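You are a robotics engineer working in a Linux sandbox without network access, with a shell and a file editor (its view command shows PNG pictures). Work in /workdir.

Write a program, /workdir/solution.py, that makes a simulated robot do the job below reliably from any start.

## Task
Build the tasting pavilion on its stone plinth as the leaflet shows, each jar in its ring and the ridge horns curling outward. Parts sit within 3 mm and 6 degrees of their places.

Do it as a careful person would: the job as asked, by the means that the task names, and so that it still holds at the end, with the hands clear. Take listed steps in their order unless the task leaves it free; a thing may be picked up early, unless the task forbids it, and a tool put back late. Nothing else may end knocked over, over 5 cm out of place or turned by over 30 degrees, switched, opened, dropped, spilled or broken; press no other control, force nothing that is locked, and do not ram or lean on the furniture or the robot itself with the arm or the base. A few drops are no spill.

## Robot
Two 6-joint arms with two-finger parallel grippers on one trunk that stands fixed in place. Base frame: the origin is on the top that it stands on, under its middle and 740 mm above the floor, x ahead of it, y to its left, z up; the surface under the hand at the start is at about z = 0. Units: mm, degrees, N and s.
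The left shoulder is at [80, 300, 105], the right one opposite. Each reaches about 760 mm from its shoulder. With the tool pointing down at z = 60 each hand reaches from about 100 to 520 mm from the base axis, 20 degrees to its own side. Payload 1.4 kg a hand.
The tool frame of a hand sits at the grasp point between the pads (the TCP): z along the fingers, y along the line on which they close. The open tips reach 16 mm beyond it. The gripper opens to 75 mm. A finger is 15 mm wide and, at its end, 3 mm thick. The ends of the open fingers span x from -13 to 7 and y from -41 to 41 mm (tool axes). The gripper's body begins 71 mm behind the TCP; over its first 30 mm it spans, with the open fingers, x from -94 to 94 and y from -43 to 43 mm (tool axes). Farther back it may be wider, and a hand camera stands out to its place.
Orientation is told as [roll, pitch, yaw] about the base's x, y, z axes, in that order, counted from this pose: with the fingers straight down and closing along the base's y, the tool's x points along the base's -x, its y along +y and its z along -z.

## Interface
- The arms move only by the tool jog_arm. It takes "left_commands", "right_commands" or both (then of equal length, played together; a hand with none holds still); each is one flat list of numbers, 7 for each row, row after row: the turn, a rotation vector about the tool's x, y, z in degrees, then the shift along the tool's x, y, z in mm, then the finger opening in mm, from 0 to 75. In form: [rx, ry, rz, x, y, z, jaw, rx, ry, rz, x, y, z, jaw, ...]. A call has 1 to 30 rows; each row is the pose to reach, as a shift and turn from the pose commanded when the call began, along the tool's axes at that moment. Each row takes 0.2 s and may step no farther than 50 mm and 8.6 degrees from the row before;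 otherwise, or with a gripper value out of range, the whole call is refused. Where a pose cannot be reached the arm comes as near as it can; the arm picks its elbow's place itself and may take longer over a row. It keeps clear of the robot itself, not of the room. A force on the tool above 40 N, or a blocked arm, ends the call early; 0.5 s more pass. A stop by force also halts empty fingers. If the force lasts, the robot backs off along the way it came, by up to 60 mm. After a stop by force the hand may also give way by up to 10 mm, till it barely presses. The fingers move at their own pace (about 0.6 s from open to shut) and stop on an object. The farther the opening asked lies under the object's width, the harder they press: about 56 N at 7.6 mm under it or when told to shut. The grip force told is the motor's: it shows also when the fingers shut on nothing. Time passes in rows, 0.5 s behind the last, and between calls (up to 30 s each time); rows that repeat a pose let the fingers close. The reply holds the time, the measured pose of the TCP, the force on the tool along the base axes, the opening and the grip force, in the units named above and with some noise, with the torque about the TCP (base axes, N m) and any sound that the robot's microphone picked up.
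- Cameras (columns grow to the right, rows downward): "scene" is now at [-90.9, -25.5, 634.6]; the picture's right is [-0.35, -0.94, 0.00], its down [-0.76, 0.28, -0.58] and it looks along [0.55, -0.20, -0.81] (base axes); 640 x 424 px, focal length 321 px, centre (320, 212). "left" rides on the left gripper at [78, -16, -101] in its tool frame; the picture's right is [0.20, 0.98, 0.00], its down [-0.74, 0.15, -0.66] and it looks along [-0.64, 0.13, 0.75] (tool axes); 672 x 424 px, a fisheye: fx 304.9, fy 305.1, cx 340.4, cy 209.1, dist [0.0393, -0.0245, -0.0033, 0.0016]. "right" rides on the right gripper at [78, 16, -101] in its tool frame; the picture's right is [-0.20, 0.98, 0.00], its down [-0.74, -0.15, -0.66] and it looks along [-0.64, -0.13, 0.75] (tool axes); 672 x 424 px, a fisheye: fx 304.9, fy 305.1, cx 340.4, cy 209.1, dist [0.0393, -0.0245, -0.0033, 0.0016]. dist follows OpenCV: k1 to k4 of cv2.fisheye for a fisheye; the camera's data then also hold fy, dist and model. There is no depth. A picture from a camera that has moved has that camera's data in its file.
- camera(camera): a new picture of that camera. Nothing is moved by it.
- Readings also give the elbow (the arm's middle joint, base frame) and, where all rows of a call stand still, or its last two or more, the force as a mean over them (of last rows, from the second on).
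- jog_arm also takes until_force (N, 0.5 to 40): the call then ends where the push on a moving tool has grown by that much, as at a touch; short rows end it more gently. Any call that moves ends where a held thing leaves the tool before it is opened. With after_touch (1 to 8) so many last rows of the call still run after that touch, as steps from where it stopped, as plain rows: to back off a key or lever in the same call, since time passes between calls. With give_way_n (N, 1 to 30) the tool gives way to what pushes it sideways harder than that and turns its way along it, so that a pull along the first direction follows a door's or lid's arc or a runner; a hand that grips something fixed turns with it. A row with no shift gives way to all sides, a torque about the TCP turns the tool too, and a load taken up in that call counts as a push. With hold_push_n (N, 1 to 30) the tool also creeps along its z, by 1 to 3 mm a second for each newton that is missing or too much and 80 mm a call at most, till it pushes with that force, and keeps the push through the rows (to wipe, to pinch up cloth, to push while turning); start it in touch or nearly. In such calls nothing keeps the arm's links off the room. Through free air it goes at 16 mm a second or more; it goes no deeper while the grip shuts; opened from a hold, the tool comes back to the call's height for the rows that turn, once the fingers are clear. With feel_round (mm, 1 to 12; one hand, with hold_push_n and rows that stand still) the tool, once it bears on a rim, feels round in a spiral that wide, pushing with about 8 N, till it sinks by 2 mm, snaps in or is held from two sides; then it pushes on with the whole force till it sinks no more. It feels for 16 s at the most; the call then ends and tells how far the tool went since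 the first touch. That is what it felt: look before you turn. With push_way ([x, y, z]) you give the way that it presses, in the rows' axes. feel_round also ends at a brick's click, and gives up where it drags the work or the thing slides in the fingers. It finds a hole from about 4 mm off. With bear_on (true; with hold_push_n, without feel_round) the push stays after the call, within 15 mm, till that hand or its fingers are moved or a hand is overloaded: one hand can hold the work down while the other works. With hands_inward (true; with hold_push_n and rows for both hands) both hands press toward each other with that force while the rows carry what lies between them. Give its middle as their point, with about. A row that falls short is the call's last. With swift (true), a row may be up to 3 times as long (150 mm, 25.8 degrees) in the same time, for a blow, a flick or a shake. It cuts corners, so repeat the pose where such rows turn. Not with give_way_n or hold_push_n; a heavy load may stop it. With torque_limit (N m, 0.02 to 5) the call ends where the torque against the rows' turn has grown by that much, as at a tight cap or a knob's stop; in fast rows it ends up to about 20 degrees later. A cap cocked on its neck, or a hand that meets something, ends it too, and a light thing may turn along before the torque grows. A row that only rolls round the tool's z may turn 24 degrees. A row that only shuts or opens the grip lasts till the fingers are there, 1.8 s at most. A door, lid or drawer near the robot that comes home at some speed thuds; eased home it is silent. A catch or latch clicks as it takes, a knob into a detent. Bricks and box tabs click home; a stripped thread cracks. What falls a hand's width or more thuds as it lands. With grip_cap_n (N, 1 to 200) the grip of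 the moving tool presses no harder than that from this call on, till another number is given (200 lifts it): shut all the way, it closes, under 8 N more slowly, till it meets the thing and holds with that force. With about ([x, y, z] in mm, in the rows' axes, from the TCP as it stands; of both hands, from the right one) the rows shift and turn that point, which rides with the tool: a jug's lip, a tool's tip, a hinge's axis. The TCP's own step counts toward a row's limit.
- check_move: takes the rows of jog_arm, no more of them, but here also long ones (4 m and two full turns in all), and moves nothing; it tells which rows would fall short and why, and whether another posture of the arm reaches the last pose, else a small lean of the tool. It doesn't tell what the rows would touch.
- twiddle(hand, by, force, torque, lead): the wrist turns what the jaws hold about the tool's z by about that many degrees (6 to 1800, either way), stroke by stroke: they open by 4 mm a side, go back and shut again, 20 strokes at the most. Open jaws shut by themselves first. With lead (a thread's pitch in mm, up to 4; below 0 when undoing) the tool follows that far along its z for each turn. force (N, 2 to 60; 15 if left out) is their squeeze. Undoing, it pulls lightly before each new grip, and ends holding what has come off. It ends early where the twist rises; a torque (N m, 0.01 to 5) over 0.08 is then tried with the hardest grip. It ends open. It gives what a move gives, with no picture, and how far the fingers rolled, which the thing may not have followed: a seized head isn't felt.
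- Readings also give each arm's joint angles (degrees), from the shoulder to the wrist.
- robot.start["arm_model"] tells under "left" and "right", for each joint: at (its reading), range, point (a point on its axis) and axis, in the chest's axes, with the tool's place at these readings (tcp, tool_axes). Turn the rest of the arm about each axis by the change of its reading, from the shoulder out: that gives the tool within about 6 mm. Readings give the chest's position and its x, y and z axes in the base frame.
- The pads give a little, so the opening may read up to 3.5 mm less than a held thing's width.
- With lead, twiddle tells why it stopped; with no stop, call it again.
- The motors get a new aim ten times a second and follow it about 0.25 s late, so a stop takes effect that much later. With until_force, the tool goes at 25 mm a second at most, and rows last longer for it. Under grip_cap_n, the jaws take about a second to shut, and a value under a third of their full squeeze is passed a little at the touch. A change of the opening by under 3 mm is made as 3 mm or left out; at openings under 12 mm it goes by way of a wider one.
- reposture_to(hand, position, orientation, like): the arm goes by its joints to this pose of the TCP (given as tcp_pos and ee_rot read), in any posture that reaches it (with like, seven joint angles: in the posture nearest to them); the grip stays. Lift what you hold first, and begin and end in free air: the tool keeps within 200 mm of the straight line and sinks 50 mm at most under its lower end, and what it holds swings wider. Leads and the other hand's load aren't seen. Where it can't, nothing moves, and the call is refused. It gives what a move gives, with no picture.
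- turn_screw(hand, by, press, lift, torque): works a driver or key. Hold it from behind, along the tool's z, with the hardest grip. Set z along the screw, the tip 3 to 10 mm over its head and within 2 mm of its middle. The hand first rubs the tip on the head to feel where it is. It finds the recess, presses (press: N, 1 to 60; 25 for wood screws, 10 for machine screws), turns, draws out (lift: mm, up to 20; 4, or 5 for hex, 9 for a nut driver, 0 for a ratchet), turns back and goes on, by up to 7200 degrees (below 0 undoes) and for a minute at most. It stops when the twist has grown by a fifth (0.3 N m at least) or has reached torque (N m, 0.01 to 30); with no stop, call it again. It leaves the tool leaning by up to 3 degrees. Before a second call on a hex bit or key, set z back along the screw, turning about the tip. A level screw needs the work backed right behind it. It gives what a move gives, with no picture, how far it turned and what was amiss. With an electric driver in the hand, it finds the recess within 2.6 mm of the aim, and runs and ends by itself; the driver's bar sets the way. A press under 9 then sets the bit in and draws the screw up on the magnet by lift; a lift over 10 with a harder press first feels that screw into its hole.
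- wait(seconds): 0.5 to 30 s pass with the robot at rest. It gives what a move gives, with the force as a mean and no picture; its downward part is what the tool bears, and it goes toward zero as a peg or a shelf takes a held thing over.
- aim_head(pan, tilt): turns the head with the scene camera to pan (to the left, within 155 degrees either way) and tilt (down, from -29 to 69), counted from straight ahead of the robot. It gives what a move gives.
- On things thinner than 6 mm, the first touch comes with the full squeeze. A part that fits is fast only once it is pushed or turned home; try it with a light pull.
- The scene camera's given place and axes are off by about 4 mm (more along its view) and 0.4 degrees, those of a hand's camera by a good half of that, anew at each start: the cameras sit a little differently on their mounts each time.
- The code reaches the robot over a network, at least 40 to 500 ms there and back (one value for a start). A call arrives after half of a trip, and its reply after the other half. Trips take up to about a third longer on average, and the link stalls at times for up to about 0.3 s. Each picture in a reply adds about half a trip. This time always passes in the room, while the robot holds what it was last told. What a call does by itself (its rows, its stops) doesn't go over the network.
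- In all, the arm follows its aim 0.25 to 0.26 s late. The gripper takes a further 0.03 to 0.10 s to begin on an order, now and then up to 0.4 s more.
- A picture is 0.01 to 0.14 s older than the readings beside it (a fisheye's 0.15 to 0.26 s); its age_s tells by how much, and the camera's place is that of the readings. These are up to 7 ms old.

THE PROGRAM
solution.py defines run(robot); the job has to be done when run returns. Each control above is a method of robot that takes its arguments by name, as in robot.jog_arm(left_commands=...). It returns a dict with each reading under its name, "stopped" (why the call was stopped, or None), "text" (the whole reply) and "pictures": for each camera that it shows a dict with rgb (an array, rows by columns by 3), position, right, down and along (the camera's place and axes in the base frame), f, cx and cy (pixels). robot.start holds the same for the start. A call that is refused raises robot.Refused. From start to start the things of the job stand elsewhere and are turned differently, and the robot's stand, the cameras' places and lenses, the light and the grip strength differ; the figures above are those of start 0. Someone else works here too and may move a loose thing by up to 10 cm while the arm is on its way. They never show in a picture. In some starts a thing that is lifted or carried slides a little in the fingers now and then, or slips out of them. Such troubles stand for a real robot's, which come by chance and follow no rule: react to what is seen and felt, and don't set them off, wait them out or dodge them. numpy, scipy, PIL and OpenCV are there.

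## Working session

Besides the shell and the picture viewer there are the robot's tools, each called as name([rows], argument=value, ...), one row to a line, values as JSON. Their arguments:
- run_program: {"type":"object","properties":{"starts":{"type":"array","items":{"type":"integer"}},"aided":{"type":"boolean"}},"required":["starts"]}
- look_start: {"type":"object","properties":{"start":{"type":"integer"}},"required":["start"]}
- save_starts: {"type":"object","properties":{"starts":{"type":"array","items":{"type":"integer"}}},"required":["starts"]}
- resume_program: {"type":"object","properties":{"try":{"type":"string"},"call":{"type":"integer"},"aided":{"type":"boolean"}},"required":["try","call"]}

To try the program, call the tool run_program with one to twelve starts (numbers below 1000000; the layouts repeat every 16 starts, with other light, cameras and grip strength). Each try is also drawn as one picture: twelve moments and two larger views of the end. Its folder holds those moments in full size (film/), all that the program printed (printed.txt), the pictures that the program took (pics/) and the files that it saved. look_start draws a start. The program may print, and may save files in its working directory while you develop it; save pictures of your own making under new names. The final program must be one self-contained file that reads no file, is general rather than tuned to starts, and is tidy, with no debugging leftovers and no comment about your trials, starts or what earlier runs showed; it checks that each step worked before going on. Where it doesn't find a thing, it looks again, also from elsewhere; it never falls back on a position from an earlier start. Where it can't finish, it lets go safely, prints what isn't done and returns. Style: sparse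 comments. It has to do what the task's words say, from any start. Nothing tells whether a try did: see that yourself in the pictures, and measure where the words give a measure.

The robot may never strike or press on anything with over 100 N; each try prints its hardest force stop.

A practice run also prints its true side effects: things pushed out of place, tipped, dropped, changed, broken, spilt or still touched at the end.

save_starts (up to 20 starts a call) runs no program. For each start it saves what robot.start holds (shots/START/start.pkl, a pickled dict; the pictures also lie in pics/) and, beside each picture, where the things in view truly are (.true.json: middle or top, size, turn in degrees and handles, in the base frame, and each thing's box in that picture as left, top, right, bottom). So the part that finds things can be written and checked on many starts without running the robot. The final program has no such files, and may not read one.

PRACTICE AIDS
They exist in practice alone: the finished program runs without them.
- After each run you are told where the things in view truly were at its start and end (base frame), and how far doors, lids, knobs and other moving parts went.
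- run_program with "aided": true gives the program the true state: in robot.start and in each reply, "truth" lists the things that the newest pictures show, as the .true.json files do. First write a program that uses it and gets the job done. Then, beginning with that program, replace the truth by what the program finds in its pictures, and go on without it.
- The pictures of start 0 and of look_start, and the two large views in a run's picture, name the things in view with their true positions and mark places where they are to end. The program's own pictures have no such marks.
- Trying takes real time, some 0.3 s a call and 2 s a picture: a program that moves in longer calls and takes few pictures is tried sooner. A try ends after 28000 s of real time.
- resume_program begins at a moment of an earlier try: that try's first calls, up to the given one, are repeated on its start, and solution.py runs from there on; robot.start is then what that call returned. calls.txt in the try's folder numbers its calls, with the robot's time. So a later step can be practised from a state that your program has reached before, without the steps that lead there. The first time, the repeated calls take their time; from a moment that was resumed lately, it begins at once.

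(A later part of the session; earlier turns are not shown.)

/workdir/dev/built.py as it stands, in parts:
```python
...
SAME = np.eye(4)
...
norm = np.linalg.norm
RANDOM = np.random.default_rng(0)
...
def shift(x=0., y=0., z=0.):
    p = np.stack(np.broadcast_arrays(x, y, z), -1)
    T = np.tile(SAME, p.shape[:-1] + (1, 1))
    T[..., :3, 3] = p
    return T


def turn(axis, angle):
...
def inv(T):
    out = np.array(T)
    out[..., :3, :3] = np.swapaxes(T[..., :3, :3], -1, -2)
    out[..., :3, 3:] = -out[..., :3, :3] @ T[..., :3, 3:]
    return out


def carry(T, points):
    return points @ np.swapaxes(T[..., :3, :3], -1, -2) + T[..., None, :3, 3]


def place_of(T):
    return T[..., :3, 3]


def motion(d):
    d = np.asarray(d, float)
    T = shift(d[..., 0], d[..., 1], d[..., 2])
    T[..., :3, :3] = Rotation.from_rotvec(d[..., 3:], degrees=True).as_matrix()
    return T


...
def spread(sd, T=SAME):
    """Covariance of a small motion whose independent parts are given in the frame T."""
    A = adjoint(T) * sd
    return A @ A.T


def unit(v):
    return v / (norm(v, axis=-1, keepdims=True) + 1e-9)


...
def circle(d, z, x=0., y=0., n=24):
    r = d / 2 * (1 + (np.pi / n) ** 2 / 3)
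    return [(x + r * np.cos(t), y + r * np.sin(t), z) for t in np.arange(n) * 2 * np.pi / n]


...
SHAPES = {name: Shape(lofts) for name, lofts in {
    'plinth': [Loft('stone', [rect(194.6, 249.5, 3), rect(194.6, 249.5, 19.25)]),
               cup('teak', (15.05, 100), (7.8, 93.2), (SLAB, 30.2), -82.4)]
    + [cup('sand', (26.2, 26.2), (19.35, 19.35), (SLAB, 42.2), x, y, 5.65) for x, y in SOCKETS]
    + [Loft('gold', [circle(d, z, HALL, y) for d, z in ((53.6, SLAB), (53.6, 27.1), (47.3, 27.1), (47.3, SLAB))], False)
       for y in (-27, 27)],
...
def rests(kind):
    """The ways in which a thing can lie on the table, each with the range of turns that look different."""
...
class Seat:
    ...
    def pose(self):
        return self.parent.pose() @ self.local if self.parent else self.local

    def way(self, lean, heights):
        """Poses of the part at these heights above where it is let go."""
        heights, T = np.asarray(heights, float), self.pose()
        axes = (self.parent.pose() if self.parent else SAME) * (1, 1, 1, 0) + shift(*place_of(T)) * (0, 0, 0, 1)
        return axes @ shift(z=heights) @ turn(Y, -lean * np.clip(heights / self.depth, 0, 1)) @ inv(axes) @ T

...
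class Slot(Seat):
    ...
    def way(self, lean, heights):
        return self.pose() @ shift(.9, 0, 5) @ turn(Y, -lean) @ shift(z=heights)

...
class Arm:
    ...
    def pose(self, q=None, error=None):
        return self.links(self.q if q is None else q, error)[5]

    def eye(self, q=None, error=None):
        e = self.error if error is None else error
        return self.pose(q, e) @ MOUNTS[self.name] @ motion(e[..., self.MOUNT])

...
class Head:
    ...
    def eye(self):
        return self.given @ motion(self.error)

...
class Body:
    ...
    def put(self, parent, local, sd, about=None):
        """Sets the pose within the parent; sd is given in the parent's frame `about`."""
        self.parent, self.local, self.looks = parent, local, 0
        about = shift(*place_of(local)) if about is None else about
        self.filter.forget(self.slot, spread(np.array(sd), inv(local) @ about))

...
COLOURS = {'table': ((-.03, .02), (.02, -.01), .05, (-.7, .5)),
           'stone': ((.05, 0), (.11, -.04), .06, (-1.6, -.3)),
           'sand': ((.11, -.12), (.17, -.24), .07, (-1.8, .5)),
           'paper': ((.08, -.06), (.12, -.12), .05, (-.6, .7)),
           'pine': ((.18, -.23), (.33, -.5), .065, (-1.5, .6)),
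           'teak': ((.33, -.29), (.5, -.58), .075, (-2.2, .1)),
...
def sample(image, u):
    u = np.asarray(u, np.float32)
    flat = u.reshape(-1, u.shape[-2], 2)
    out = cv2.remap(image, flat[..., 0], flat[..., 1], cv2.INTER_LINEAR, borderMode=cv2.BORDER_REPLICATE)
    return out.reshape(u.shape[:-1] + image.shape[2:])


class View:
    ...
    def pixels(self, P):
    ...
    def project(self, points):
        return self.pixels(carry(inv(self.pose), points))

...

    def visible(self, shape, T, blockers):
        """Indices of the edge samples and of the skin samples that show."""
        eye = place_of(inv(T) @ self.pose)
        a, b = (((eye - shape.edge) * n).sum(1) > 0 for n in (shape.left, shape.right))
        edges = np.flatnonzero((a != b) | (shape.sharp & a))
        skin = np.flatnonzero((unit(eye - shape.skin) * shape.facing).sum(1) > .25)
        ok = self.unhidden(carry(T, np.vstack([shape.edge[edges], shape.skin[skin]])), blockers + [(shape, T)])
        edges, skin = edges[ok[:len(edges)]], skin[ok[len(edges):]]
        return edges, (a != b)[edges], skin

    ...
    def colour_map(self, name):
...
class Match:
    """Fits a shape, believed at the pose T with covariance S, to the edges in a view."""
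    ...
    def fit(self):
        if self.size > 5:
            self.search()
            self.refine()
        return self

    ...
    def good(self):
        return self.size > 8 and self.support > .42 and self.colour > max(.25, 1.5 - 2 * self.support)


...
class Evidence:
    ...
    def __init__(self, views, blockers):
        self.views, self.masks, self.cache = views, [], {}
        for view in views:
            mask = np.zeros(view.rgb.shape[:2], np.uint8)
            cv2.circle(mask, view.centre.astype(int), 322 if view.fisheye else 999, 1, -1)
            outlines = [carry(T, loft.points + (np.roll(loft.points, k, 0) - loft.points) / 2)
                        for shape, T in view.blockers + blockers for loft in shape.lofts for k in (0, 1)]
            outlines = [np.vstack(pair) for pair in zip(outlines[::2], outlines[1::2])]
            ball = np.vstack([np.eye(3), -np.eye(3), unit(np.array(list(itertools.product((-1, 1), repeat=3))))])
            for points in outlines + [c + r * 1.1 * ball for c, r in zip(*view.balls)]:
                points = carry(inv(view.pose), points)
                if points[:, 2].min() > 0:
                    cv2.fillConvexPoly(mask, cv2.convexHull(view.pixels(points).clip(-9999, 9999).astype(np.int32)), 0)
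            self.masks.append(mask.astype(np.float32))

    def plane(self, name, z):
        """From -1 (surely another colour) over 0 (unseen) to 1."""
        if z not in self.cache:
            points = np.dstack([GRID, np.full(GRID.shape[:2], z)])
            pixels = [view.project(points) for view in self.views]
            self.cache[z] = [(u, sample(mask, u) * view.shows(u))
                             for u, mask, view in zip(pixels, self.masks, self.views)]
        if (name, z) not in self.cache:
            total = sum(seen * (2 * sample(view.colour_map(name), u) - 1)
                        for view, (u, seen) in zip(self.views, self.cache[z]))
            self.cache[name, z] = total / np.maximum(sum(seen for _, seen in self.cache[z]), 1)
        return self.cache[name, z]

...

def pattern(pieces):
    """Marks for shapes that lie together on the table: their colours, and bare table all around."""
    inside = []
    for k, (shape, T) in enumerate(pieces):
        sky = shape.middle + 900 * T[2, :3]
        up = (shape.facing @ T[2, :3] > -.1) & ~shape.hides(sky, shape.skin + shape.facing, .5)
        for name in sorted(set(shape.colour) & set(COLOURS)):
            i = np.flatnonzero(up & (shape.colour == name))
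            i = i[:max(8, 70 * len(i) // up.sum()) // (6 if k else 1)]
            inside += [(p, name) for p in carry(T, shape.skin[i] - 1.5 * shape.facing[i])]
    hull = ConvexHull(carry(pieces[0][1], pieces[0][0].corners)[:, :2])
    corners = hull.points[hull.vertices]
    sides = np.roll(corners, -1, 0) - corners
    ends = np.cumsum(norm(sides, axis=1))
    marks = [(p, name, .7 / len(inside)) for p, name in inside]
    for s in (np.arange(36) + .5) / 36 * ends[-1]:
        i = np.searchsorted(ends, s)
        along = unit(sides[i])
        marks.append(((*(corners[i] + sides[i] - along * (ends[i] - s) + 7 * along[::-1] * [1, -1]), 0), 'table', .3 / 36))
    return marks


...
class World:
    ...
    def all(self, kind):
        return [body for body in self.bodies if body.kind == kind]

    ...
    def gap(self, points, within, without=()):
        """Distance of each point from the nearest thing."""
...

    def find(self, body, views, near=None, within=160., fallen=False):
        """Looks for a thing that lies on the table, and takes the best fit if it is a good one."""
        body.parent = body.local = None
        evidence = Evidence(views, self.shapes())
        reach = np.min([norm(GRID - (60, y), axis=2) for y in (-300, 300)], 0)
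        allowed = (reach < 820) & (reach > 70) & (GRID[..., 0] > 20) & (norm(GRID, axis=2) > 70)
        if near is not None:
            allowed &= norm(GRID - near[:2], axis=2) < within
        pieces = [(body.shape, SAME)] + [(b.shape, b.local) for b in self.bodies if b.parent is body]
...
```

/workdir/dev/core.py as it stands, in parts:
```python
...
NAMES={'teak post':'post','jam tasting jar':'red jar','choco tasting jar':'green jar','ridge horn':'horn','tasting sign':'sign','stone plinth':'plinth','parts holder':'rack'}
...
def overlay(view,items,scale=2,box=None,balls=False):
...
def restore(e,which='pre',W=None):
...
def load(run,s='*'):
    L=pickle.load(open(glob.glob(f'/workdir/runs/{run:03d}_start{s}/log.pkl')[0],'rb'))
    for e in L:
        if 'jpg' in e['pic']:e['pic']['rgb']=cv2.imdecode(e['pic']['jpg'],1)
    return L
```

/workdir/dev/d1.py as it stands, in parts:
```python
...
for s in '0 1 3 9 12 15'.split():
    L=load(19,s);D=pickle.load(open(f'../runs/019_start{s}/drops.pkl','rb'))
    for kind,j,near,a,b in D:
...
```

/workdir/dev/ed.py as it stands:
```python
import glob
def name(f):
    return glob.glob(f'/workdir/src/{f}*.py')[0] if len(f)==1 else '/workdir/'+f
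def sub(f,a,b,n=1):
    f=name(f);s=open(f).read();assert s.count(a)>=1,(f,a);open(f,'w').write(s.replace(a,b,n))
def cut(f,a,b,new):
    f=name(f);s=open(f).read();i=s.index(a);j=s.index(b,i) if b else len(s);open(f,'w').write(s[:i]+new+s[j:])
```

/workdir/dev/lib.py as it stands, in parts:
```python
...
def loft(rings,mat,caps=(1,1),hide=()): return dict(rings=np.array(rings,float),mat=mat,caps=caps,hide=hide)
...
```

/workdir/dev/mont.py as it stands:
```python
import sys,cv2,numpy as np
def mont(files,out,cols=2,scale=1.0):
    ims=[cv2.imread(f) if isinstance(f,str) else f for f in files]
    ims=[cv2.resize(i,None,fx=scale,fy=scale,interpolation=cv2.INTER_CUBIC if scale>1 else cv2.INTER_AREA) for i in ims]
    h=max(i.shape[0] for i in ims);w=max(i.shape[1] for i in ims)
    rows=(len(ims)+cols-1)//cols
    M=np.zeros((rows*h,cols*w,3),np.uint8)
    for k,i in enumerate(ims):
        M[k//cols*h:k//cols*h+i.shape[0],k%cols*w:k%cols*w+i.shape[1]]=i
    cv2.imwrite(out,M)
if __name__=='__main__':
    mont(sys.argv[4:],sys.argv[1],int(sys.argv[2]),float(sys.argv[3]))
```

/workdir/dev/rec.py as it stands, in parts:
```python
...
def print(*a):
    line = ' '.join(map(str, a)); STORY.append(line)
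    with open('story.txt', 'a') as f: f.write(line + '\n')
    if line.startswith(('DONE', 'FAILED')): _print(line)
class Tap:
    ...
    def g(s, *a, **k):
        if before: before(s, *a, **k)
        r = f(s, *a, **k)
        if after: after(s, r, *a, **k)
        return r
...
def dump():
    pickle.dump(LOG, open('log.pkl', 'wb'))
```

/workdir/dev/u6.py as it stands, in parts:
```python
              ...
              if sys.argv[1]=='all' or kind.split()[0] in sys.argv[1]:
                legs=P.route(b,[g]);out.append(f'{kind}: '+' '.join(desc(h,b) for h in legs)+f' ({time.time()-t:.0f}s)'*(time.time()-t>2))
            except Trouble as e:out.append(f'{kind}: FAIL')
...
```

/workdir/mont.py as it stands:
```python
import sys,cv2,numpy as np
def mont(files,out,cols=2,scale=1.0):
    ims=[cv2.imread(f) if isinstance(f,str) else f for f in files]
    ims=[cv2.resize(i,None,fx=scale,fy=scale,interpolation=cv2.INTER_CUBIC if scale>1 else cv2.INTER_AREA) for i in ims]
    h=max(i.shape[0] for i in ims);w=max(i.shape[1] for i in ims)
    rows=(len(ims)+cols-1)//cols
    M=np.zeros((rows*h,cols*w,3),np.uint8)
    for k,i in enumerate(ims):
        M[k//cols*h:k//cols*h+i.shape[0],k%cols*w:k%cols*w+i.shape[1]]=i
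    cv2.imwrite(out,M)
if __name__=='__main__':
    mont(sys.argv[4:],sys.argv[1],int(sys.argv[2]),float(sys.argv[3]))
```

View /workdir/v/a.png

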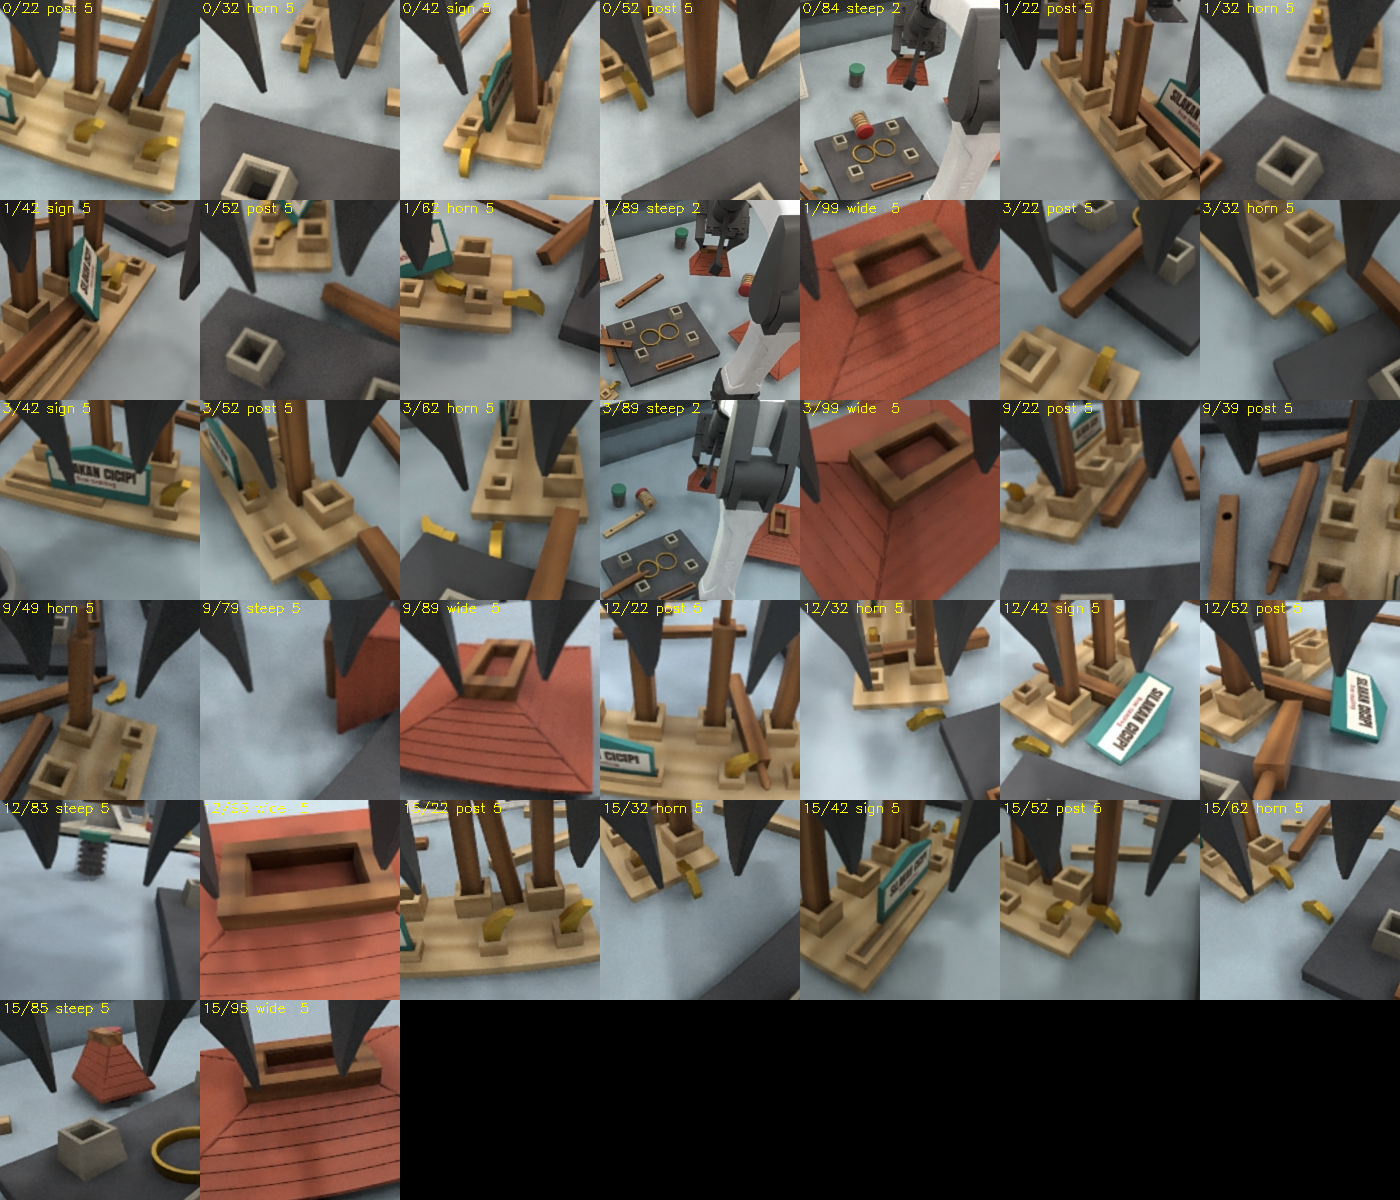

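```bash
cd /workdir && sed -n 1,209p src/a_geometry.py | grep -v '^\s*$' | sed -n '14,175p'
```

```text
from scipy.spatial.transform import Rotation
X, Y, Z = 0, 1, 2
SAME = np.eye(4)
DOWN = np.diag([-1., 1., -1., 1.])
norm = np.linalg.norm
RANDOM = np.random.default_rng(0)
class Trouble(Exception):
    """A step did not work and may be tried again."""
class Missing(Trouble):
    """A thing is not where it was believed to be."""
    def __init__(self, body):
        super().__init__(f'the {body.kind} is not where it was')
        self.body = body
class NoPath(Trouble):
    """The arm has no free way to a posture."""
class Jammed(Trouble):
    """A part did not go into its seat."""
class Lost(Trouble):
    """There is no way to go on."""
# ---------------------------------------------------------------- geometry
def shift(x=0., y=0., z=0.):
    p = np.stack(np.broadcast_arrays(x, y, z), -1)
    T = np.tile(SAME, p.shape[:-1] + (1, 1))
    T[..., :3, 3] = p
    return T
def turn(axis, angle):
    a = np.radians(np.asarray(angle, float))
    T = np.tile(SAME, a.shape + (1, 1))
    i, j = (axis + 1) % 3, (axis + 2) % 3
    T[..., i, i] = T[..., j, j] = np.cos(a)
    T[..., j, i] = np.sin(a)
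    T[..., i, j] = -T[..., j, i]
    return T
def inv(T):
    out = np.array(T)
    out[..., :3, :3] = np.swapaxes(T[..., :3, :3], -1, -2)
    out[..., :3, 3:] = -out[..., :3, :3] @ T[..., :3, 3:]
    return out
def carry(T, points):
    return points @ np.swapaxes(T[..., :3, :3], -1, -2) + T[..., None, :3, 3]
def place_of(T):
    return T[..., :3, 3]
def motion(d):
    d = np.asarray(d, float)
    T = shift(d[..., 0], d[..., 1], d[..., 2])
    T[..., :3, :3] = Rotation.from_rotvec(d[..., 3:], degrees=True).as_matrix()
    return T
def amount(T):
    return np.concatenate([place_of(T), Rotation.from_matrix(T[..., :3, :3]).as_rotvec(degrees=True)], -1)
def adjoint(T):
    R = T[:3, :3]
    return np.block([[R, np.radians(np.cross(place_of(T), R.T).T)], [np.zeros((3, 3)), R]])
def spread(sd, T=SAME):
    """Covariance of a small motion whose independent parts are given in the frame T."""
    A = adjoint(T) * sd
    return A @ A.T
def unit(v):
    return v / (norm(v, axis=-1, keepdims=True) + 1e-9)
def pointing(heading, tilt):
    """Tool turned from straight down toward a heading, with the camera on the lower side."""
    return turn(Z, heading) @ turn(Y, -np.asarray(tilt)) @ DOWN
# ---------------------------------------------------------------- shapes
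def rect(a, b, z, x=0., y=0.):
    return [(x + i * a / 2, y + j * b / 2, z) for i, j in ((-1, -1), (1, -1), (1, 1), (-1, 1))]
def circle(d, z, x=0., y=0., n=24):
    r = d / 2 * (1 + (np.pi / n) ** 2 / 3)
    return [(x + r * np.cos(t), y + r * np.sin(t), z) for t in np.arange(n) * 2 * np.pi / n]
def plate(outline, thick, x=0.):
    return [[(x + s * thick / 2, y, z) for y, z in outline] for s in (-1, 1)]
class Loft:
    """Rings joined by faces. The rings in `plain` show no edges; a loft of no colour doesn't show at all."""
    def __init__(self, colour, rings, caps=True, plain=(), solid=True):
        self.colour, self.rings, self.caps, self.plain = colour, np.array(rings, float), caps, plain
        self.points = self.rings.reshape(-1, 3)
        self.planes = None
        if solid:
            facets = ConvexHull(self.points).equations[:, :3]
            normals = unit(np.unique(np.vstack([facets, np.eye(3), -np.eye(3)]).round(2) + 0., axis=0))
            self.planes = normals.T, (self.points @ normals.T).max(0)
        self.low, self.high = self.points.min(0), self.points.max(0)
    def faces(self):
        m, n = self.rings.shape[:2]
        out = [[a * n + i, a * n + (i + 1) % n, (a + 1) * n + (i + 1) % n, (a + 1) * n + i]
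               for a in range(m - 1) for i in range(n)]
        return out + ([list(range(n))[::-1], list(range((m - 1) * n, m * n))] if self.caps else [])
class Shape:
    def __init__(self, lofts, gap=2.5):
        self.lofts = lofts
        self.corners = np.vstack([loft.points for loft in lofts])
        self.low, self.high = self.corners.min(0), self.corners.max(0)
        self.middle, self.radius = (self.low + self.high) / 2, norm(self.high - self.low) / 2
        triangles, colours, samples = [], [], []
        for loft in (loft for loft in lofts if loft.colour):
            V, n, sides = loft.points, loft.rings.shape[1], {}
            for face in loft.faces():
                normal = unit(np.cross(V[face], np.roll(V[face], -1, 0)).sum(0))
                for a, b in zip(face, face[1:] + face[:1]):
                    sides.setdefault((min(a, b), max(a, b)), []).append(normal)
                triangles += [V[[face[0], a, b]] for a, b in zip(face[1:], face[2:])]
                colours += [loft.colour] * (len(face) - 2)
            for (a, b), normals in sides.items():
                if a // n in loft.plain and b // n in loft.plain:
                    continue
                count = max(1, round(norm(V[b] - V[a]) / gap))
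                step = (V[b] - V[a]) / count
                samples += [(V[a] + (i + .5) * step, step, normals[0], normals[-1]) for i in range(count)]
        self.triangles = T = np.array(triangles)
        self.edge, self.along, self.left, self.right = np.array(samples).transpose(1, 0, 2)
        bend = (self.left * self.right).sum(1)
        self.sharp = (bend < .85) | (self.left == self.right).all(1)
        area = np.cross(T[:, 1] - T[:, 0], T[:, 2] - T[:, 0])
        chosen = RANDOM.choice(len(T), 400, p=norm(area, axis=1) / norm(area, axis=1).sum())
        self.skin = np.einsum('ij,ijk->ik', RANDOM.dirichlet([1.5] * 3, 400), T[chosen])
        self.facing, self.colour = unit(area[chosen]), np.array(colours)[chosen]
        cloud = np.vstack([self.corners, self.edge, self.skin])
        self.cloud = cloud[np.unique((cloud // 9).astype(int), axis=0, return_index=True)[1]]
    def hides(self, eye, points, slack):
        out = np.zeros(len(points), bool)
        far = norm(points - eye, axis=1)
        rays, centre = (points - eye) / far[:, None], self.middle - eye
        depth = rays @ centre
        near = np.flatnonzero((centre @ centre - depth ** 2 < self.radius ** 2) & (depth - self.radius < far))
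        if len(near):
            T = self.triangles - eye
            normal = np.cross(T[:, 1] - T[:, 0], T[:, 2] - T[:, 0])
            offset = (normal * T[:, 0]).sum(1)
            T, normal, offset = T[offset < 0], normal[offset < 0], offset[offset < 0]
            hit = (rays[near] @ normal.T) * (far[near, None] - slack) < offset
            for a in range(3):
                hit &= rays[near] @ np.cross(T[:, a], T[:, (a + 1) % 3]).T < 0
            out[near] = hit.any(1)
        return out
    def distance(self, points, within):
        """Distance of each point from the solid, a little short near edges and cut off at `within`."""
        out = np.array(np.broadcast_to(within, len(points)), float)
        box = np.maximum(self.low - points, points - self.high).max(1)
        near = np.flatnonzero(box < out)
        for loft in self.lofts if len(near) else ():
            if loft.planes:
                i = near[np.maximum(loft.low - points[near], points[near] - loft.high).max(1) < out[near]]
                out[i] = np.minimum(out[i], (points[i] @ loft.planes[0] - loft.planes[1]).max(1))
        return out
```

```bash
cd /workdir/dev && python - <<'E'
from ed import *
sub('d',"""    def visible(self, shape, T, blockers):""",'''    def bare(self, shapes, colour=None):
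        """Mask of the picture without the robot and the shapes, or without their parts of one colour."""
        mask = np.zeros(self.rgb.shape[:2], np.uint8)
        cv2.circle(mask, self.centre.astype(int), 322 if self.fisheye else 999, 1, -1)
        outlines = [carry(T, np.vstack([loft.points, (loft.points + np.roll(loft.points, 1, 0)) / 2]))
                    for shape, T in self.blockers + shapes for loft in shape.lofts
                    if colour in (None, loft.colour) or loft.colour == 'dark']
        ball = np.vstack([np.eye(3), -np.eye(3), unit(np.array(list(itertools.product((-1, 1), repeat=3))))])
        for points in outlines + [centre + radius * 1.1 * ball for centre, radius in zip(*self.balls)]:
            points = carry(inv(self.pose), points)
            if points[:, 2].min() > 0:
                cv2.fillConvexPoly(mask, cv2.convexHull(self.pixels(points).clip(-9999, 9999).astype(np.int32)), 0)
        return mask.astype(np.float32)

    def novelty(self, colours, shapes):
        """From -1 where the colours surely are not, to 1 where they show and nothing known accounts for them."""
        sought, known = np.max([self.colour_map(name) for name in colours], 0), self.colour_map('table')
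        for name in COLOURS.keys() & {loft.colour for shape, _ in shapes for loft in shape.lofts}:
            known = np.maximum(known, self.colour_map(name) * cv2.dilate(1 - self.bare(shapes, name), np.ones((3, 3))))
        image = sought * (1 - known) - (1 - sought) * (.3 + .7 * self.bare(shapes))
        return np.pad((image * self.bare([]))[1:-1, 1:-1], 1)

    def visible(self, shape, T, blockers):''')
cut('d',"        self.views, self.masks, self.cache = views, [], {}","    def plane(self","""        self.views, self.masks, self.cache = views, [view.bare(blockers) for view in views], {}

""")
sub('d',"def pattern(pieces):",'''def strewn(views, shape, shapes, near, count=10):
    """Poses of any tilt near a point in which the shape covers what is new in all the views."""
    coloured = np.isin(shape.colour, list(COLOURS))
    points = shape.skin[coloured][:40] - .7 * shape.facing[coloured][:40] - shape.middle
    images = [view.novelty(set(shape.colour[coloured]), shapes) for view in views]

    def evidence(points, blur):
        return sum(sample(cv2.GaussianBlur(image, (0, 0), blur), view.project(points)) for view, image in zip(views, images))

    cells = np.mgrid[-170:170:5, -170:170:5, 3:140:5].reshape(3, 68, -1).transpose(1, 2, 0) + near * (1, 1, 0)
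    seeds = cells.reshape(-1, 3)[np.argsort(-evidence(cells, 2).ravel())[:int(3 * shape.radius)]]
    poses = shift(*RANDOM.choice(seeds, 400).T)
    poses[:, :3, :3] = Rotation.from_quat(RANDOM.normal(size=(400, 4))).as_matrix()
    poses = poses @ shift(*-RANDOM.choice(points, 400).T)
    for scale, keep in zip(np.geomspace(1, .1, 14), np.geomspace(300, 70, 14).astype(int)):
        steps = RANDOM.normal(size=(len(poses), 20, 6)) * np.repeat([3 + shape.radius / 5, 22], 3) * scale
        steps[:, 0] = 0
        tries = poses[:, None] @ motion(steps.reshape(-1, 6)).reshape(len(poses), 20, 4, 4)
        spots = carry(tries, points)
        scores = evidence(spots, .5 + 2 * scale).mean(-1) + spots[..., 2].min(-1).clip(None, 0) / 10
        best = np.argsort(-scores.max(1))[:keep]
        poses = tries[best, scores[best].argmax(1)]
    out = []
    for T in poses @ shift(*-shape.middle):
        corners = carry(T, shape.corners)
        if all(cdist(corners, carry(other, shape.corners)).min(1).max() > 5 for other in out):
            out.append(T)
    return out[:count]


def pattern(pieces):''')
sub('e',"    def find(self, body, views",'''    def hunt(self, body, views, near):
        """Looks for a fallen thing however it lies, and takes the pose that several views bear out best."""
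        body.parent = body.local = None
        shape, shapes, best = body.shape, self.shapes(), (0, None)
        about = shift(*shape.middle)
        slack = spread(np.repeat([.6, .6], 3), about)
        for T in strewn(views, shape, shapes, near):
            S = spread(np.repeat([2.5, 8], 3), about)
            for view in views * 2:
                match = Match(view, shape, T, S + slack, view.blockers + shapes).fit()
                if match.good():
                    gain = S @ np.linalg.inv(match.S)
                    T = T @ motion(gain @ match.move)
                    S = S - gain @ (match.S - np.linalg.inv(np.linalg.inv(match.S) + match.information)) @ gain.T
            matches = [Match(view, shape, T, slack, view.blockers + shapes).fit() for view in views]
            merit = sum(np.sqrt(match.size) * (match.merit() - .6) for match in matches if match.size > 8)
            points = carry(T, np.vstack([shape.middle, shape.cloud]))
            gaps = np.minimum(self.gap(points, 9.), points[:, 2])
            if merit > best[0] and sum(match.good() for match in matches) > 1 and gaps[0] > 0 and -4 < gaps.min() < 6:
                best = merit, T
        if best[1] is not None:
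            body.put(None, best[1], np.repeat([1.5, 60 / shape.radius], 3), shift(*place_of(best[1] @ about)))
        return body.known()

    def find(self, body, views''')
E
cat > d2.py <<'E'
from core import *
out=[];found={}
for s in sys.argv[1].split(','):
    L=load(19,s);D=pickle.load(open(f'../runs/019_start{s}/drops.pkl','rb'));mine={}
    for kind,j,near,a,b in D:
        if b-a<4:continue
        W=None;views=[]
        for i in range(a,b):
            W,v=restore(L[i],'post',W);v.colour_map('table');views.append(v)
        for k,T in mine.items():W.bodies[k].local=T
        body=W.bodies[j];t=time.time();ok=W.hunt(body,views,near)
        tr=[x for i in range(a,b) for x in (L[i]['truth'] or []) if NAMES.get(x['name'],x['name'])==kind]
        if ok:
            mine[j]=T=body.pose();m=carry(T,body.shape.middle[None])[0];err=min([norm(m-x['centre']) for x in tr]+[999])
            ms=[Match(v,body.shape,T,np.eye(6)*.36,v.blockers+W.shapes(body)).fit() for v in views]
            print(s,a,kind,m.round(),'up',T[2,:3].round(1),f'err {err:.0f}',' '.join(f'{x.size:.0f}/{x.support:.2f}/{x.colour:.1f}'.replace('0.','.') for x in ms),f'{time.time()-t:.0f}s',flush=True)
            v=views[np.argmax([x.size for x in ms])]
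        else:
            print(s,a,kind,'NOT FOUND',near.round(),sorted({tuple(x['centre']) for x in tr},key=lambda c:norm(c-near))[:2],flush=True);v=views[-1];m=near*(1,1,0)
        found[s,a]=(j,dict(mine),b-1)
        u=v.project(m[None])[0];h,w=v.rgb.shape[:2]
        if v.fisheye:u=np.array([w-1,h-1])-u
        R=33 if kind=='horn' and ok else 100;x,y=int(np.clip(u[0],R,w-R)),int(np.clip(u[1],R,h-R))
        im=overlay(v,[(body.shape,T)] if ok else [],200//R,(x-R,y-R,x+R,y+R));im=cv2.resize(im,(200,200),interpolation=cv2.INTER_AREA)
        cv2.putText(im,f'{s}/{a} {kind[:5]}'+' ??'*(not ok),(2,12),0,.45,(0,255,255),1);out.append(im)
pickle.dump((out,found),open(f'/tmp/d2_{sys.argv[1]}.pkl','wb'))
E
export OMP_NUM_THREADS=1; python -c "import core"; (timeout 570 python d2.py 0,1,3 > /tmp/o1 2>&1 & sleep 1; timeout 570 python d2.py 9,12,15 > /tmp/o2 2>&1; wait); cat /tmp/o1 /tmp/o2 | sed 's/  */ /g; s/\. / /g; s/\.\]/]/g'
```

```text
0 18 post NOT FOUND [304 -10 83] [(299.0, -18.0, 99.0), (295.0, 8.0, 79.0)]
0 28 horn [258 -95 10] up [0 1 0.1] err 5 30/.73/.7 18/.73/.8 39/.65/.8 50/.74/.6 43/.61/.8 3s
0 38 sign [265 -19 39] up [ 0.1 -0.4 -0.9] err 8 98/.72/1.0 60/.72/.5 113/.38/.4 139/.54/.4 118/.45/.3 5s
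0 48 post [ 301 -135 70] up [0 0 1] err 6 60/.70/1.0 38/.74/.8 114/.74/1.0 119/.75/.9 126/.73/1.0 4s
0 63 red jar [ 400 -302 43] up [ 0.9 -0.3 -0 ] err 6 0/.00/.0 19/.78/.7 42/.74/1.0 64/.74/.9 60/.73/.9 3s
0 73 long beam [189 26 10] up [ 1 -0 -0.2] err 17 139/.70/1.0 82/.70/.8 155/.66/.9 98/.34/.9 120/.63/.9 5s
1 18 post [170 90 19] up [ 1 -0 0] err 1 34/.55/1.0 38/.76/.9 83/.73/.9 37/.66/.6 77/.57/.9 4s
1 28 horn [220 -28 15] up [-1 0 0] err 2 38/.68/1.0 13/.69/1.0 32/.65/.9 51/.66/.8 13/.66/.9 4s
1 38 sign NOT FOUND [191 6 91] [(206.0, 15.0, 39.0)]
1 48 post [ 359 -106 20] up [-0.7 0.7 0.1] err 2 84/.33/.9 39/.76/.9 65/.63/.9 104/.63/1.0 136/.63/1.0 4s
1 58 horn [225 -84 19] up [ 0.5 0.6 -0.6] err 11 15/.39/.8 11/.70/.8 35/.34/.7 32/.59/.8 37/.37/.7 4s
1 68 red jar [ 402 -577 24] up [ 0.3 -1 -0 ] err 6 0/.00/.0 17/.79/.9 55/.69/1.0 47/.61/1.0 74/.72/1.0 3s
1 78 long beam NOT FOUND [358 -90 116] [(362.0, -90.0, 20.0), (511.0, -271.0, 6.0)]
1 95 wide roof NOT FOUND [ 228 -470 111] [(232.0, -469.0, 31.0)]
3 18 post NOT FOUND [ 246 -162 100] [(253.0, -201.0, 29.0), (214.0, -29.0, 79.0)]
3 28 horn [ 206 -150 5] up [0 0.9 0.4] err 4 47/.69/.9 14/.72/.7 50/.50/.9 44/.70/.8 47/.61/.9 4s
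3 38 sign [150 1 43] up [0 0 1] err 4 180/.70/1.0 63/.78/.9 136/.74/.9 122/.75/.9 144/.76/.8 5s
3 48 post NOT FOUND [215 -62 104] [(213.0, -63.0, 79.0), (214.0, -28.0, 79.0)]
3 58 horn [ 162 -161 6] up [-0.6 0.8 0.1] err 3 68/.46/.8 17/.67/.5 44/.49/.9 44/.49/.9 33/.51/1.0 4s
3 68 red jar NOT FOUND [ 374 -389 99] [(499.0, -394.0, 22.0)]
3 78 long beam [197 70 20] up [1 0.1 0 ] err 4 166/.68/1.0 65/.76/1.0 135/.73/.9 129/.72/.9 125/.64/1.0 5s
3 95 wide roof NOT FOUND [ 239 -527 83] [(233.0, -540.0, 43.0)]
3 105 green jar [ 470 -321 29] up [-1 0.1 0.2] err 5 0/.00/.0 17/.70/.9 50/.69/1.0 68/.65/1.0 62/.68/1.0 4s
9 18 post [247 62 8] up [1 0 0] err 4 40/.74/1.0 39/.76/.9 66/.75/.9 49/.74/.8 64/.66/.9 4s
9 35 post [210 -30 8] up [ 1 -0 0] err 4 8/.77/1.0 46/.77/.9 86/.72/.9 70/.71/.8 72/.76/.9 4s
9 45 horn [149 -45 4] up [-1 0.1 0 ] err 4 0/.00/.0 16/.75/.8 33/.61/.8 32/.60/.7 30/.62/.7 3s
9 55 red jar NOT FOUND [ 395 -438 111] [(560.0, -731.0, 22.0), (-6.0, -845.0, -718.0)]
9 65 long beam [286 32 8] up [ 0.9 -0 -0.5] err 9 145/.62/.9 60/.74/.9 151/.64/.8 150/.60/.8 154/.62/.9 5s
9 75 steep roof [ 377 -277 54] up [-0 1 0.1] err 4 97/.75/1.0 53/.71/.9 198/.57/1.0 168/.64/.9 169/.60/.9 5s
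9 85 wide roof NOT FOUND [ 228 -462 109] [(228.0, -460.0, 31.0)]
9 95 green jar NOT FOUND [ 395 -389 104] [(343.0, -356.0, 32.0)]
12 18 post [231 15 18] up [1 0.2 0 ] err 4 0/.00/.0 49/.67/.9 77/.50/1.0 59/.61/.8 80/.48/.9 4s
12 28 horn [202 -63 5] up [-0 0.9 0.4] err 2 33/.71/.8 17/.79/.8 35/.72/.7 37/.72/.7 39/.72/.8 4s
12 38 sign [281 -6 18] up [ 0.9 -0.3 -0.2] err 1 132/.76/.9 53/.80/.9 47/.76/.9 119/.77/.9 147/.75/.8 5s
12 48 post [280 -63 25] up [-0.1 1 0.2] err 1 38/.71/1.0 39/.77/.9 105/.72/1.0 41/.75/1.0 90/.69/1.0 5s
12 59 red jar [ 265 -474 21] up [0.7 0.7 0 ] err 3 46/.76/1.0 21/.79/.9 14/.77/1.0 8/.78/1.0 38/.71/1.0 4s
12 69 long beam [360 0 17] up [-0.2 0.1 -1 ] err 2 163/.76/.9 72/.79/.9 148/.72/1.0 113/.70/.9 168/.74/1.0 5s
12 79 steep roof NOT FOUND [ 462 -273 104] [(461.0, -274.0, 139.0), (462.0, -274.0, 140.0)]
12 89 wide roof NOT FOUND [ 222 -487 105] [(190.0, -494.0, 38.0)]
12 99 green jar [ 440 -345 23] up [-0.4 -0.9 -0 ] err 1 0/.00/.0 18/.79/.9 39/.71/1.0 56/.76/1.0 52/.75/1.0 3s
15 18 post [341 90 80] up [0.2 0 1 ] err 3 83/.73/1.0 39/.76/.8 94/.78/.9 72/.67/1.0 102/.76/.9 5s
15 28 horn [310 16 10] up [0 1 0.1] err 4 63/.73/.8 16/.71/.7 44/.63/.9 34/.72/.8 44/.70/.9 4s
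15 38 sign [301 177 43] up [-0 0 1] err 2 128/.75/1.0 63/.79/.8 107/.76/.8 125/.73/.8 127/.74/.8 5s
15 48 post [330 24 79] up [-0 0 1] err 4 98/.64/.9 37/.74/.9 105/.72/1.0 93/.72/.9 107/.75/.9 5s
15 58 horn [287 -46 5] up [0 0.9 0.4] err 4 48/.73/.9 16/.77/.6 34/.70/.9 29/.74/.9 38/.71/.7 4s
15 71 long beam [141 26 9] up [ 0.9 0 -0.5] err 6 152/.62/1.0 75/.75/1.0 115/.62/.9 169/.64/1.0 118/.63/.9 5s
15 81 steep roof [ 502 -243 37] up [ 0 -0 1] err 5 195/.69/.9 62/.75/.8 146/.73/1.0 146/.70/1.0 118/.70/.9 5s
15 91 wide roof [ 249 -412 31] up [-0 0 1] err 6 308/.76/1.0 133/.76/.9 378/.77/1.0 355/.76/1.0 439/.75/.9 8s
15 101 green jar NOT FOUND [ 441 -447 97] [(502.0, -312.0, 22.0)]
```

```bash
cd /workdir/dev && python - <<'E'
from ed import *
cut('d',"def strewn(","def pattern(pieces)",'''def strewn(views, kind, shapes, near, count=8):
    """Poses of any tilt near a point in which a part covers what is new in all the views."""
    shape = SHAPES[kind]
    coloured = np.isin(shape.colour, list(COLOURS))
    points = (shape.skin - .7 * shape.facing)[coloured][:40] - shape.heart
    images = [view.novelty(set(shape.colour[coloured]), shapes) for view in views]

    def evidence(points, blur):
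        return sum(sample(cv2.GaussianBlur(image, (0, 0), blur), view.project(points)) for view, image in zip(views, images))

    cells = np.mgrid[-200:200:5, -200:200:5, 3:140:5].reshape(3, 80, -1).transpose(1, 2, 0) + near * (1, 1, 0)
    seeds = cells.reshape(-1, 3)[np.argsort(-evidence(cells, 2).ravel())[:int(3 * shape.radius)]]
    poses = turn(Z, RANDOM.uniform(0, 360, 400)) @ RANDOM.choice([SAME] + [rest for rest, _ in rests(kind)], 400)
    poses[:120, :3, :3] = Rotation.from_quat(RANDOM.normal(size=(120, 4))).as_matrix()
    poses[:, :3, 3] = RANDOM.choice(seeds, 400)
    poses = poses @ shift(*-RANDOM.choice(points, 400).T)
    for scale, keep in zip(np.geomspace(1, .1, 14), np.geomspace(300, 90, 14).astype(int)):
        steps = RANDOM.normal(size=(len(poses), 20, 6)) * np.repeat([3 + shape.radius / 5, 12], 3) * scale
        steps[:, 0] = steps[:, 1:8, 3:] = 0
        tries = poses[:, None] @ motion(steps.reshape(-1, 6)).reshape(len(poses), 20, 4, 4)
        spots = carry(tries, points)
        scores = evidence(spots, .5 + 2 * scale).mean(-1) + spots[..., 2].min(-1).clip(None, 0) / 10
        best = np.argsort(-scores.max(1))[:keep]
        poses = tries[best, scores[best].argmax(1)]
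    out = []
    for T in poses @ shift(*-shape.heart):
        corners = carry(T, shape.corners)
        if all(cdist(corners, carry(other, shape.corners)).min(1).max() > 6 for other in out):
            out.append(T)
    return out[:count]


''')
sub('a',"        cloud = np.vstack([self.corners, self.edge, self.skin])","        self.heart = self.skin[self.colour != 'glass'].mean(0)\n        cloud = np.vstack([self.corners, self.edge, self.skin])")
cut('e',"    def hunt(self","    def find(self, body",'''    def settle(self, shape, T, views):
        """Fits a loose shape to several views at once. Returns how well they bear it out, and the pose."""
        shapes, about = self.shapes(), shift(*shape.middle)
        slack, S = spread(np.repeat([.7, .6], 3), about), spread(np.repeat([2.5, 8], 3), about)
        for view in views * 2:
            match = Match(view, shape, T, S + slack, view.blockers + shapes).fit()
            if match.good():
                gain = S @ np.linalg.inv(match.S)
                T = T @ motion(gain @ match.move)
                S = S - gain @ (match.S - np.linalg.inv(np.linalg.inv(match.S) + match.information)) @ gain.T
        matches = [Match(view, shape, T, slack, view.blockers + shapes).fit() for view in views]
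        points = carry(T, np.vstack([shape.middle, shape.cloud]))
        gaps = np.minimum(self.gap(points, 9.), points[:, 2])
        possible = sum(match.good() for match in matches) > 1 and gaps[0] > 0 and -5 < gaps.min() < 6
        return possible * sum(np.sqrt(match.size) * (match.merit() - .6) for match in matches if match.size > 8), T

    def hunt(self, body, views, near):
        """Looks for a fallen part however it lies, and tries the likeliest pose turned over in every way."""
        body.parent = body.local = None
        shape, heart = body.shape, shift(*body.shape.heart)
        found = [self.settle(shape, T, views) for T in strewn(views, body.kind, self.shapes(), near)]
        T = max(found, key=lambda pair: pair[0])[1] @ heart
        turns = [turn(axis, 180) for axis in (X, Y, Z)] + [turn(np.argmax(shape.high - shape.low), 90)]
        level = [shift(*place_of(T)) @ turn(Z, np.arange(0, 360, 3)) @ (rest * (1, 1, 1, 0) + SAME * (0, 0, 0, 1))
                 for rest, _ in rests(body.kind) + [(SAME, 0)]]
        others = [T @ over for over in turns] + [poses[np.einsum('ijk,jk->i', poses[:, :3, :3], T[:3, :3]).argmax()] for poses in level]
        found += [self.settle(shape, other @ inv(heart), views) for other in others]
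        merit, T = max(found, key=lambda pair: pair[0])
        if merit > 2:
            body.put(None, T, np.repeat([1.5, 60 / shape.radius], 3), shift(*place_of(T @ heart)))
        return body.known()

''')
sub('dev/d2.py',"print(s,a,kind,m.round()","if err>6 or min(x.support for x in ms if x.size>20)<.6:print(s,a,kind,m.round()")
E
cat > d2.sh <<'E'
export OMP_NUM_THREADS=1; python -c "import core"; (timeout 570 python d2.py 0,1,3 > /tmp/o1 2>&1 & sleep 1; timeout 570 python d2.py 9,12,15 > /tmp/o2 2>&1; wait); cat /tmp/o1 /tmp/o2 | sed 's/  */ /g; s/\. / /g; s/\.\]/]/g; s/\.0\([,)]\)/\1/g'
python -c "
from core import *
o=pickle.load(open('/tmp/d2_0,1,3.pkl','rb'))[0]+pickle.load(open('/tmp/d2_9,12,15.pkl','rb'))[0];mont(o,'../v/a.png',8)"
E
bash d2.sh
```

```text
0 18 post NOT FOUND [304 -10 83] [(299, -18, 99), (295, 8, 79)]
0 38 sign [265 -19 35] up [-0 -0 1] err 6 123/.71/1.0 55/.79/.6 127/.77/.5 111/.75/.6 91/.75/.3 7s
0 48 post [ 301 -134 70] up [0 0 1] err 6 60/.70/1.0 38/.74/.8 84/.74/1.0 118/.75/.9 126/.73/1.0 6s
0 73 long beam [189 37 6] up [ 0 -0 1] err 6 141/.76/.9 83/.79/.9 163/.78/.9 94/.46/.9 129/.79/.9 7s
1 18 post [170 90 19] up [ 1 -0 0] err 1 34/.55/1.0 38/.76/.9 83/.73/.9 37/.66/.6 77/.58/.9 6s
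1 48 post [ 357 -112 23] up [-0.4 0.9 0.2] err 3 93/.70/1.0 40/.57/.8 68/.58/.8 100/.41/.9 138/.36/.8 6s
1 58 horn [231 -86 8] up [ 0.2 0.9 -0.3] err 6 4/.00/.0 12/.76/.9 39/.49/.6 35/.56/.8 44/.56/.6 6s
1 78 long beam [367 -86 19] up [ 0.1 -0.2 1 ] err 6 122/.71/1.0 55/.77/.9 112/.61/.9 129/.63/.8 144/.62/1.0 7s
3 18 post [ 257 -199 29] up [-1 0 0.1] err 4 35/.32/.7 46/.76/.9 102/.69/.9 111/.71/.9 90/.70/1.0 6s
3 28 horn [ 206 -150 5] up [0 0.9 0.4] err 4 47/.69/.9 14/.71/.7 50/.50/.9 44/.69/.8 47/.60/.9 7s
3 68 red jar NOT FOUND [ 374 -389 99] [(499, -394, 22)]
3 95 wide roof NOT FOUND [ 239 -527 83] [(233, -540, 43)]
9 55 red jar NOT FOUND [ 395 -438 111] [(560, -731, 22), (-6, -845, -718)]
9 75 steep roof [ 376 -277 54] up [-0 1 0.1] err 4 97/.75/1.0 53/.71/.9 199/.58/1.0 168/.64/.9 169/.59/.9 7s
9 85 wide roof NOT FOUND [ 228 -462 109] [(228, -460, 31)]
9 95 green jar NOT FOUND [ 395 -389 104] [(343, -356, 32)]
12 79 steep roof NOT FOUND [ 462 -273 104] [(461, -274, 139), (462, -274, 140)]
15 101 green jar NOT FOUND [ 441 -447 97] [(502, -312, 22)]
```

```bash
cd /workdir/dev && cat > d3.py <<'E'
from core import *
F={**pickle.load(open('/tmp/d2_0,1,3.pkl','rb'))[1],**pickle.load(open('/tmp/d2_9,12,15.pkl','rb'))[1]}
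def scene(s,a):
    L=load(19,s);kind,j,near,a,b=[d for d in pickle.load(open(f'../runs/019_start{s}/drops.pkl','rb')) if d[3]==a][0]
    W=None;views=[]
    for i in range(a,b):
        W,v=restore(L[i],'post',W);v.colour_map('table');views.append(v)
    for k,T in F[s,a][1].items():W.bodies[k].local=T
    return W,W.bodies[j],views,near
if __name__=='__main__':
  o=[]
  for x in sys.argv[1:]:
    s,a=x.split('/');W,body,views,near=scene(s,int(a));body.local=None
    c=strewn(views,body.kind,W.shapes(),near)
    for T in c[:3]:
        m,U=W.settle(body.shape,T,views);p=carry(U,np.vstack([body.shape.middle,body.shape.cloud]));g=np.minimum(W.gap(p,9.),p[:,2])
        print(x,p[0].round(),T[2,:3].round(1),U[2,:3].round(1),round(m,1),g[0].round(),g.min().round())
    for v in views[-3:]:
        n=v.novelty(set(body.shape.colour)&set(COLOURS),W.shapes())[::-1,::-1]
        im=overlay(v,[(body.shape,c[0])],1);im[n>.5]=(im[n>.5]*.5+(127,127,0)).astype(np.uint8);o.append(cv2.resize(im,None,fx=.62,fy=.62,interpolation=cv2.INTER_AREA))
  mont(o,'../v/a.png',3)
E
python d3.py 9/85 3/95 9/95 15/101
```

```text
9/85 [ 252. -421.   25.] [0.2 0.1 1. ] [0.2 0.1 1. ] -0.0 9.0 -15.0
9/85 [ 253. -429.   29.] [0.3 0.  1. ] [0.3 0.  1. ] -0.0 9.0 -12.0
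9/85 [ 249. -431.   26.] [0.1 0.2 1. ] [0.1 0.2 1. ] -0.0 9.0 -14.0
3/95 [ 299. -520.   41.] [ 0.5 -0.   0.9] [ 0.5 -0.   0.9] -0.0 9.0 -15.0
3/95 [ 302. -521.   45.] [-0.1 -0.4 -0.9] [-0.1 -0.4 -0.9] -0.0 9.0 -5.0
3/95 [ 333. -512.   29.] [0.3 0.  1. ] [0.3 0.  1. ] -0.0 9.0 -10.0
9/95 [ 205. -636.  128.] [-0.1 -0.1  1. ] [-0.1 -0.1  1. ] 0 9.0 9.0
9/95 [ 215. -618.  113.] [ 0.1 -0.2  1. ] [ 0.1 -0.2  1. ] 0 9.0 9.0
9/95 [ 209. -600.  148.] [-1.  0.  0.] [-1.  0.  0.] 0 9.0 9.0
15/101 [ 471. -276.   22.] [ 0.9 -0.5  0. ] [ 0.9 -0.5  0. ] 0.0 9.0 -11.0
15/101 [ 508. -311.   23.] [-0.4 -0.9 -0.3] [-0.4 -0.9 -0. ] 0.0 9.0 -9.0
15/101 [ 508. -311.   23.] [-0.7 -0.7 -0.2] [-0.6 -0.8 -0. ] 0.0 9.0 -9.0
```

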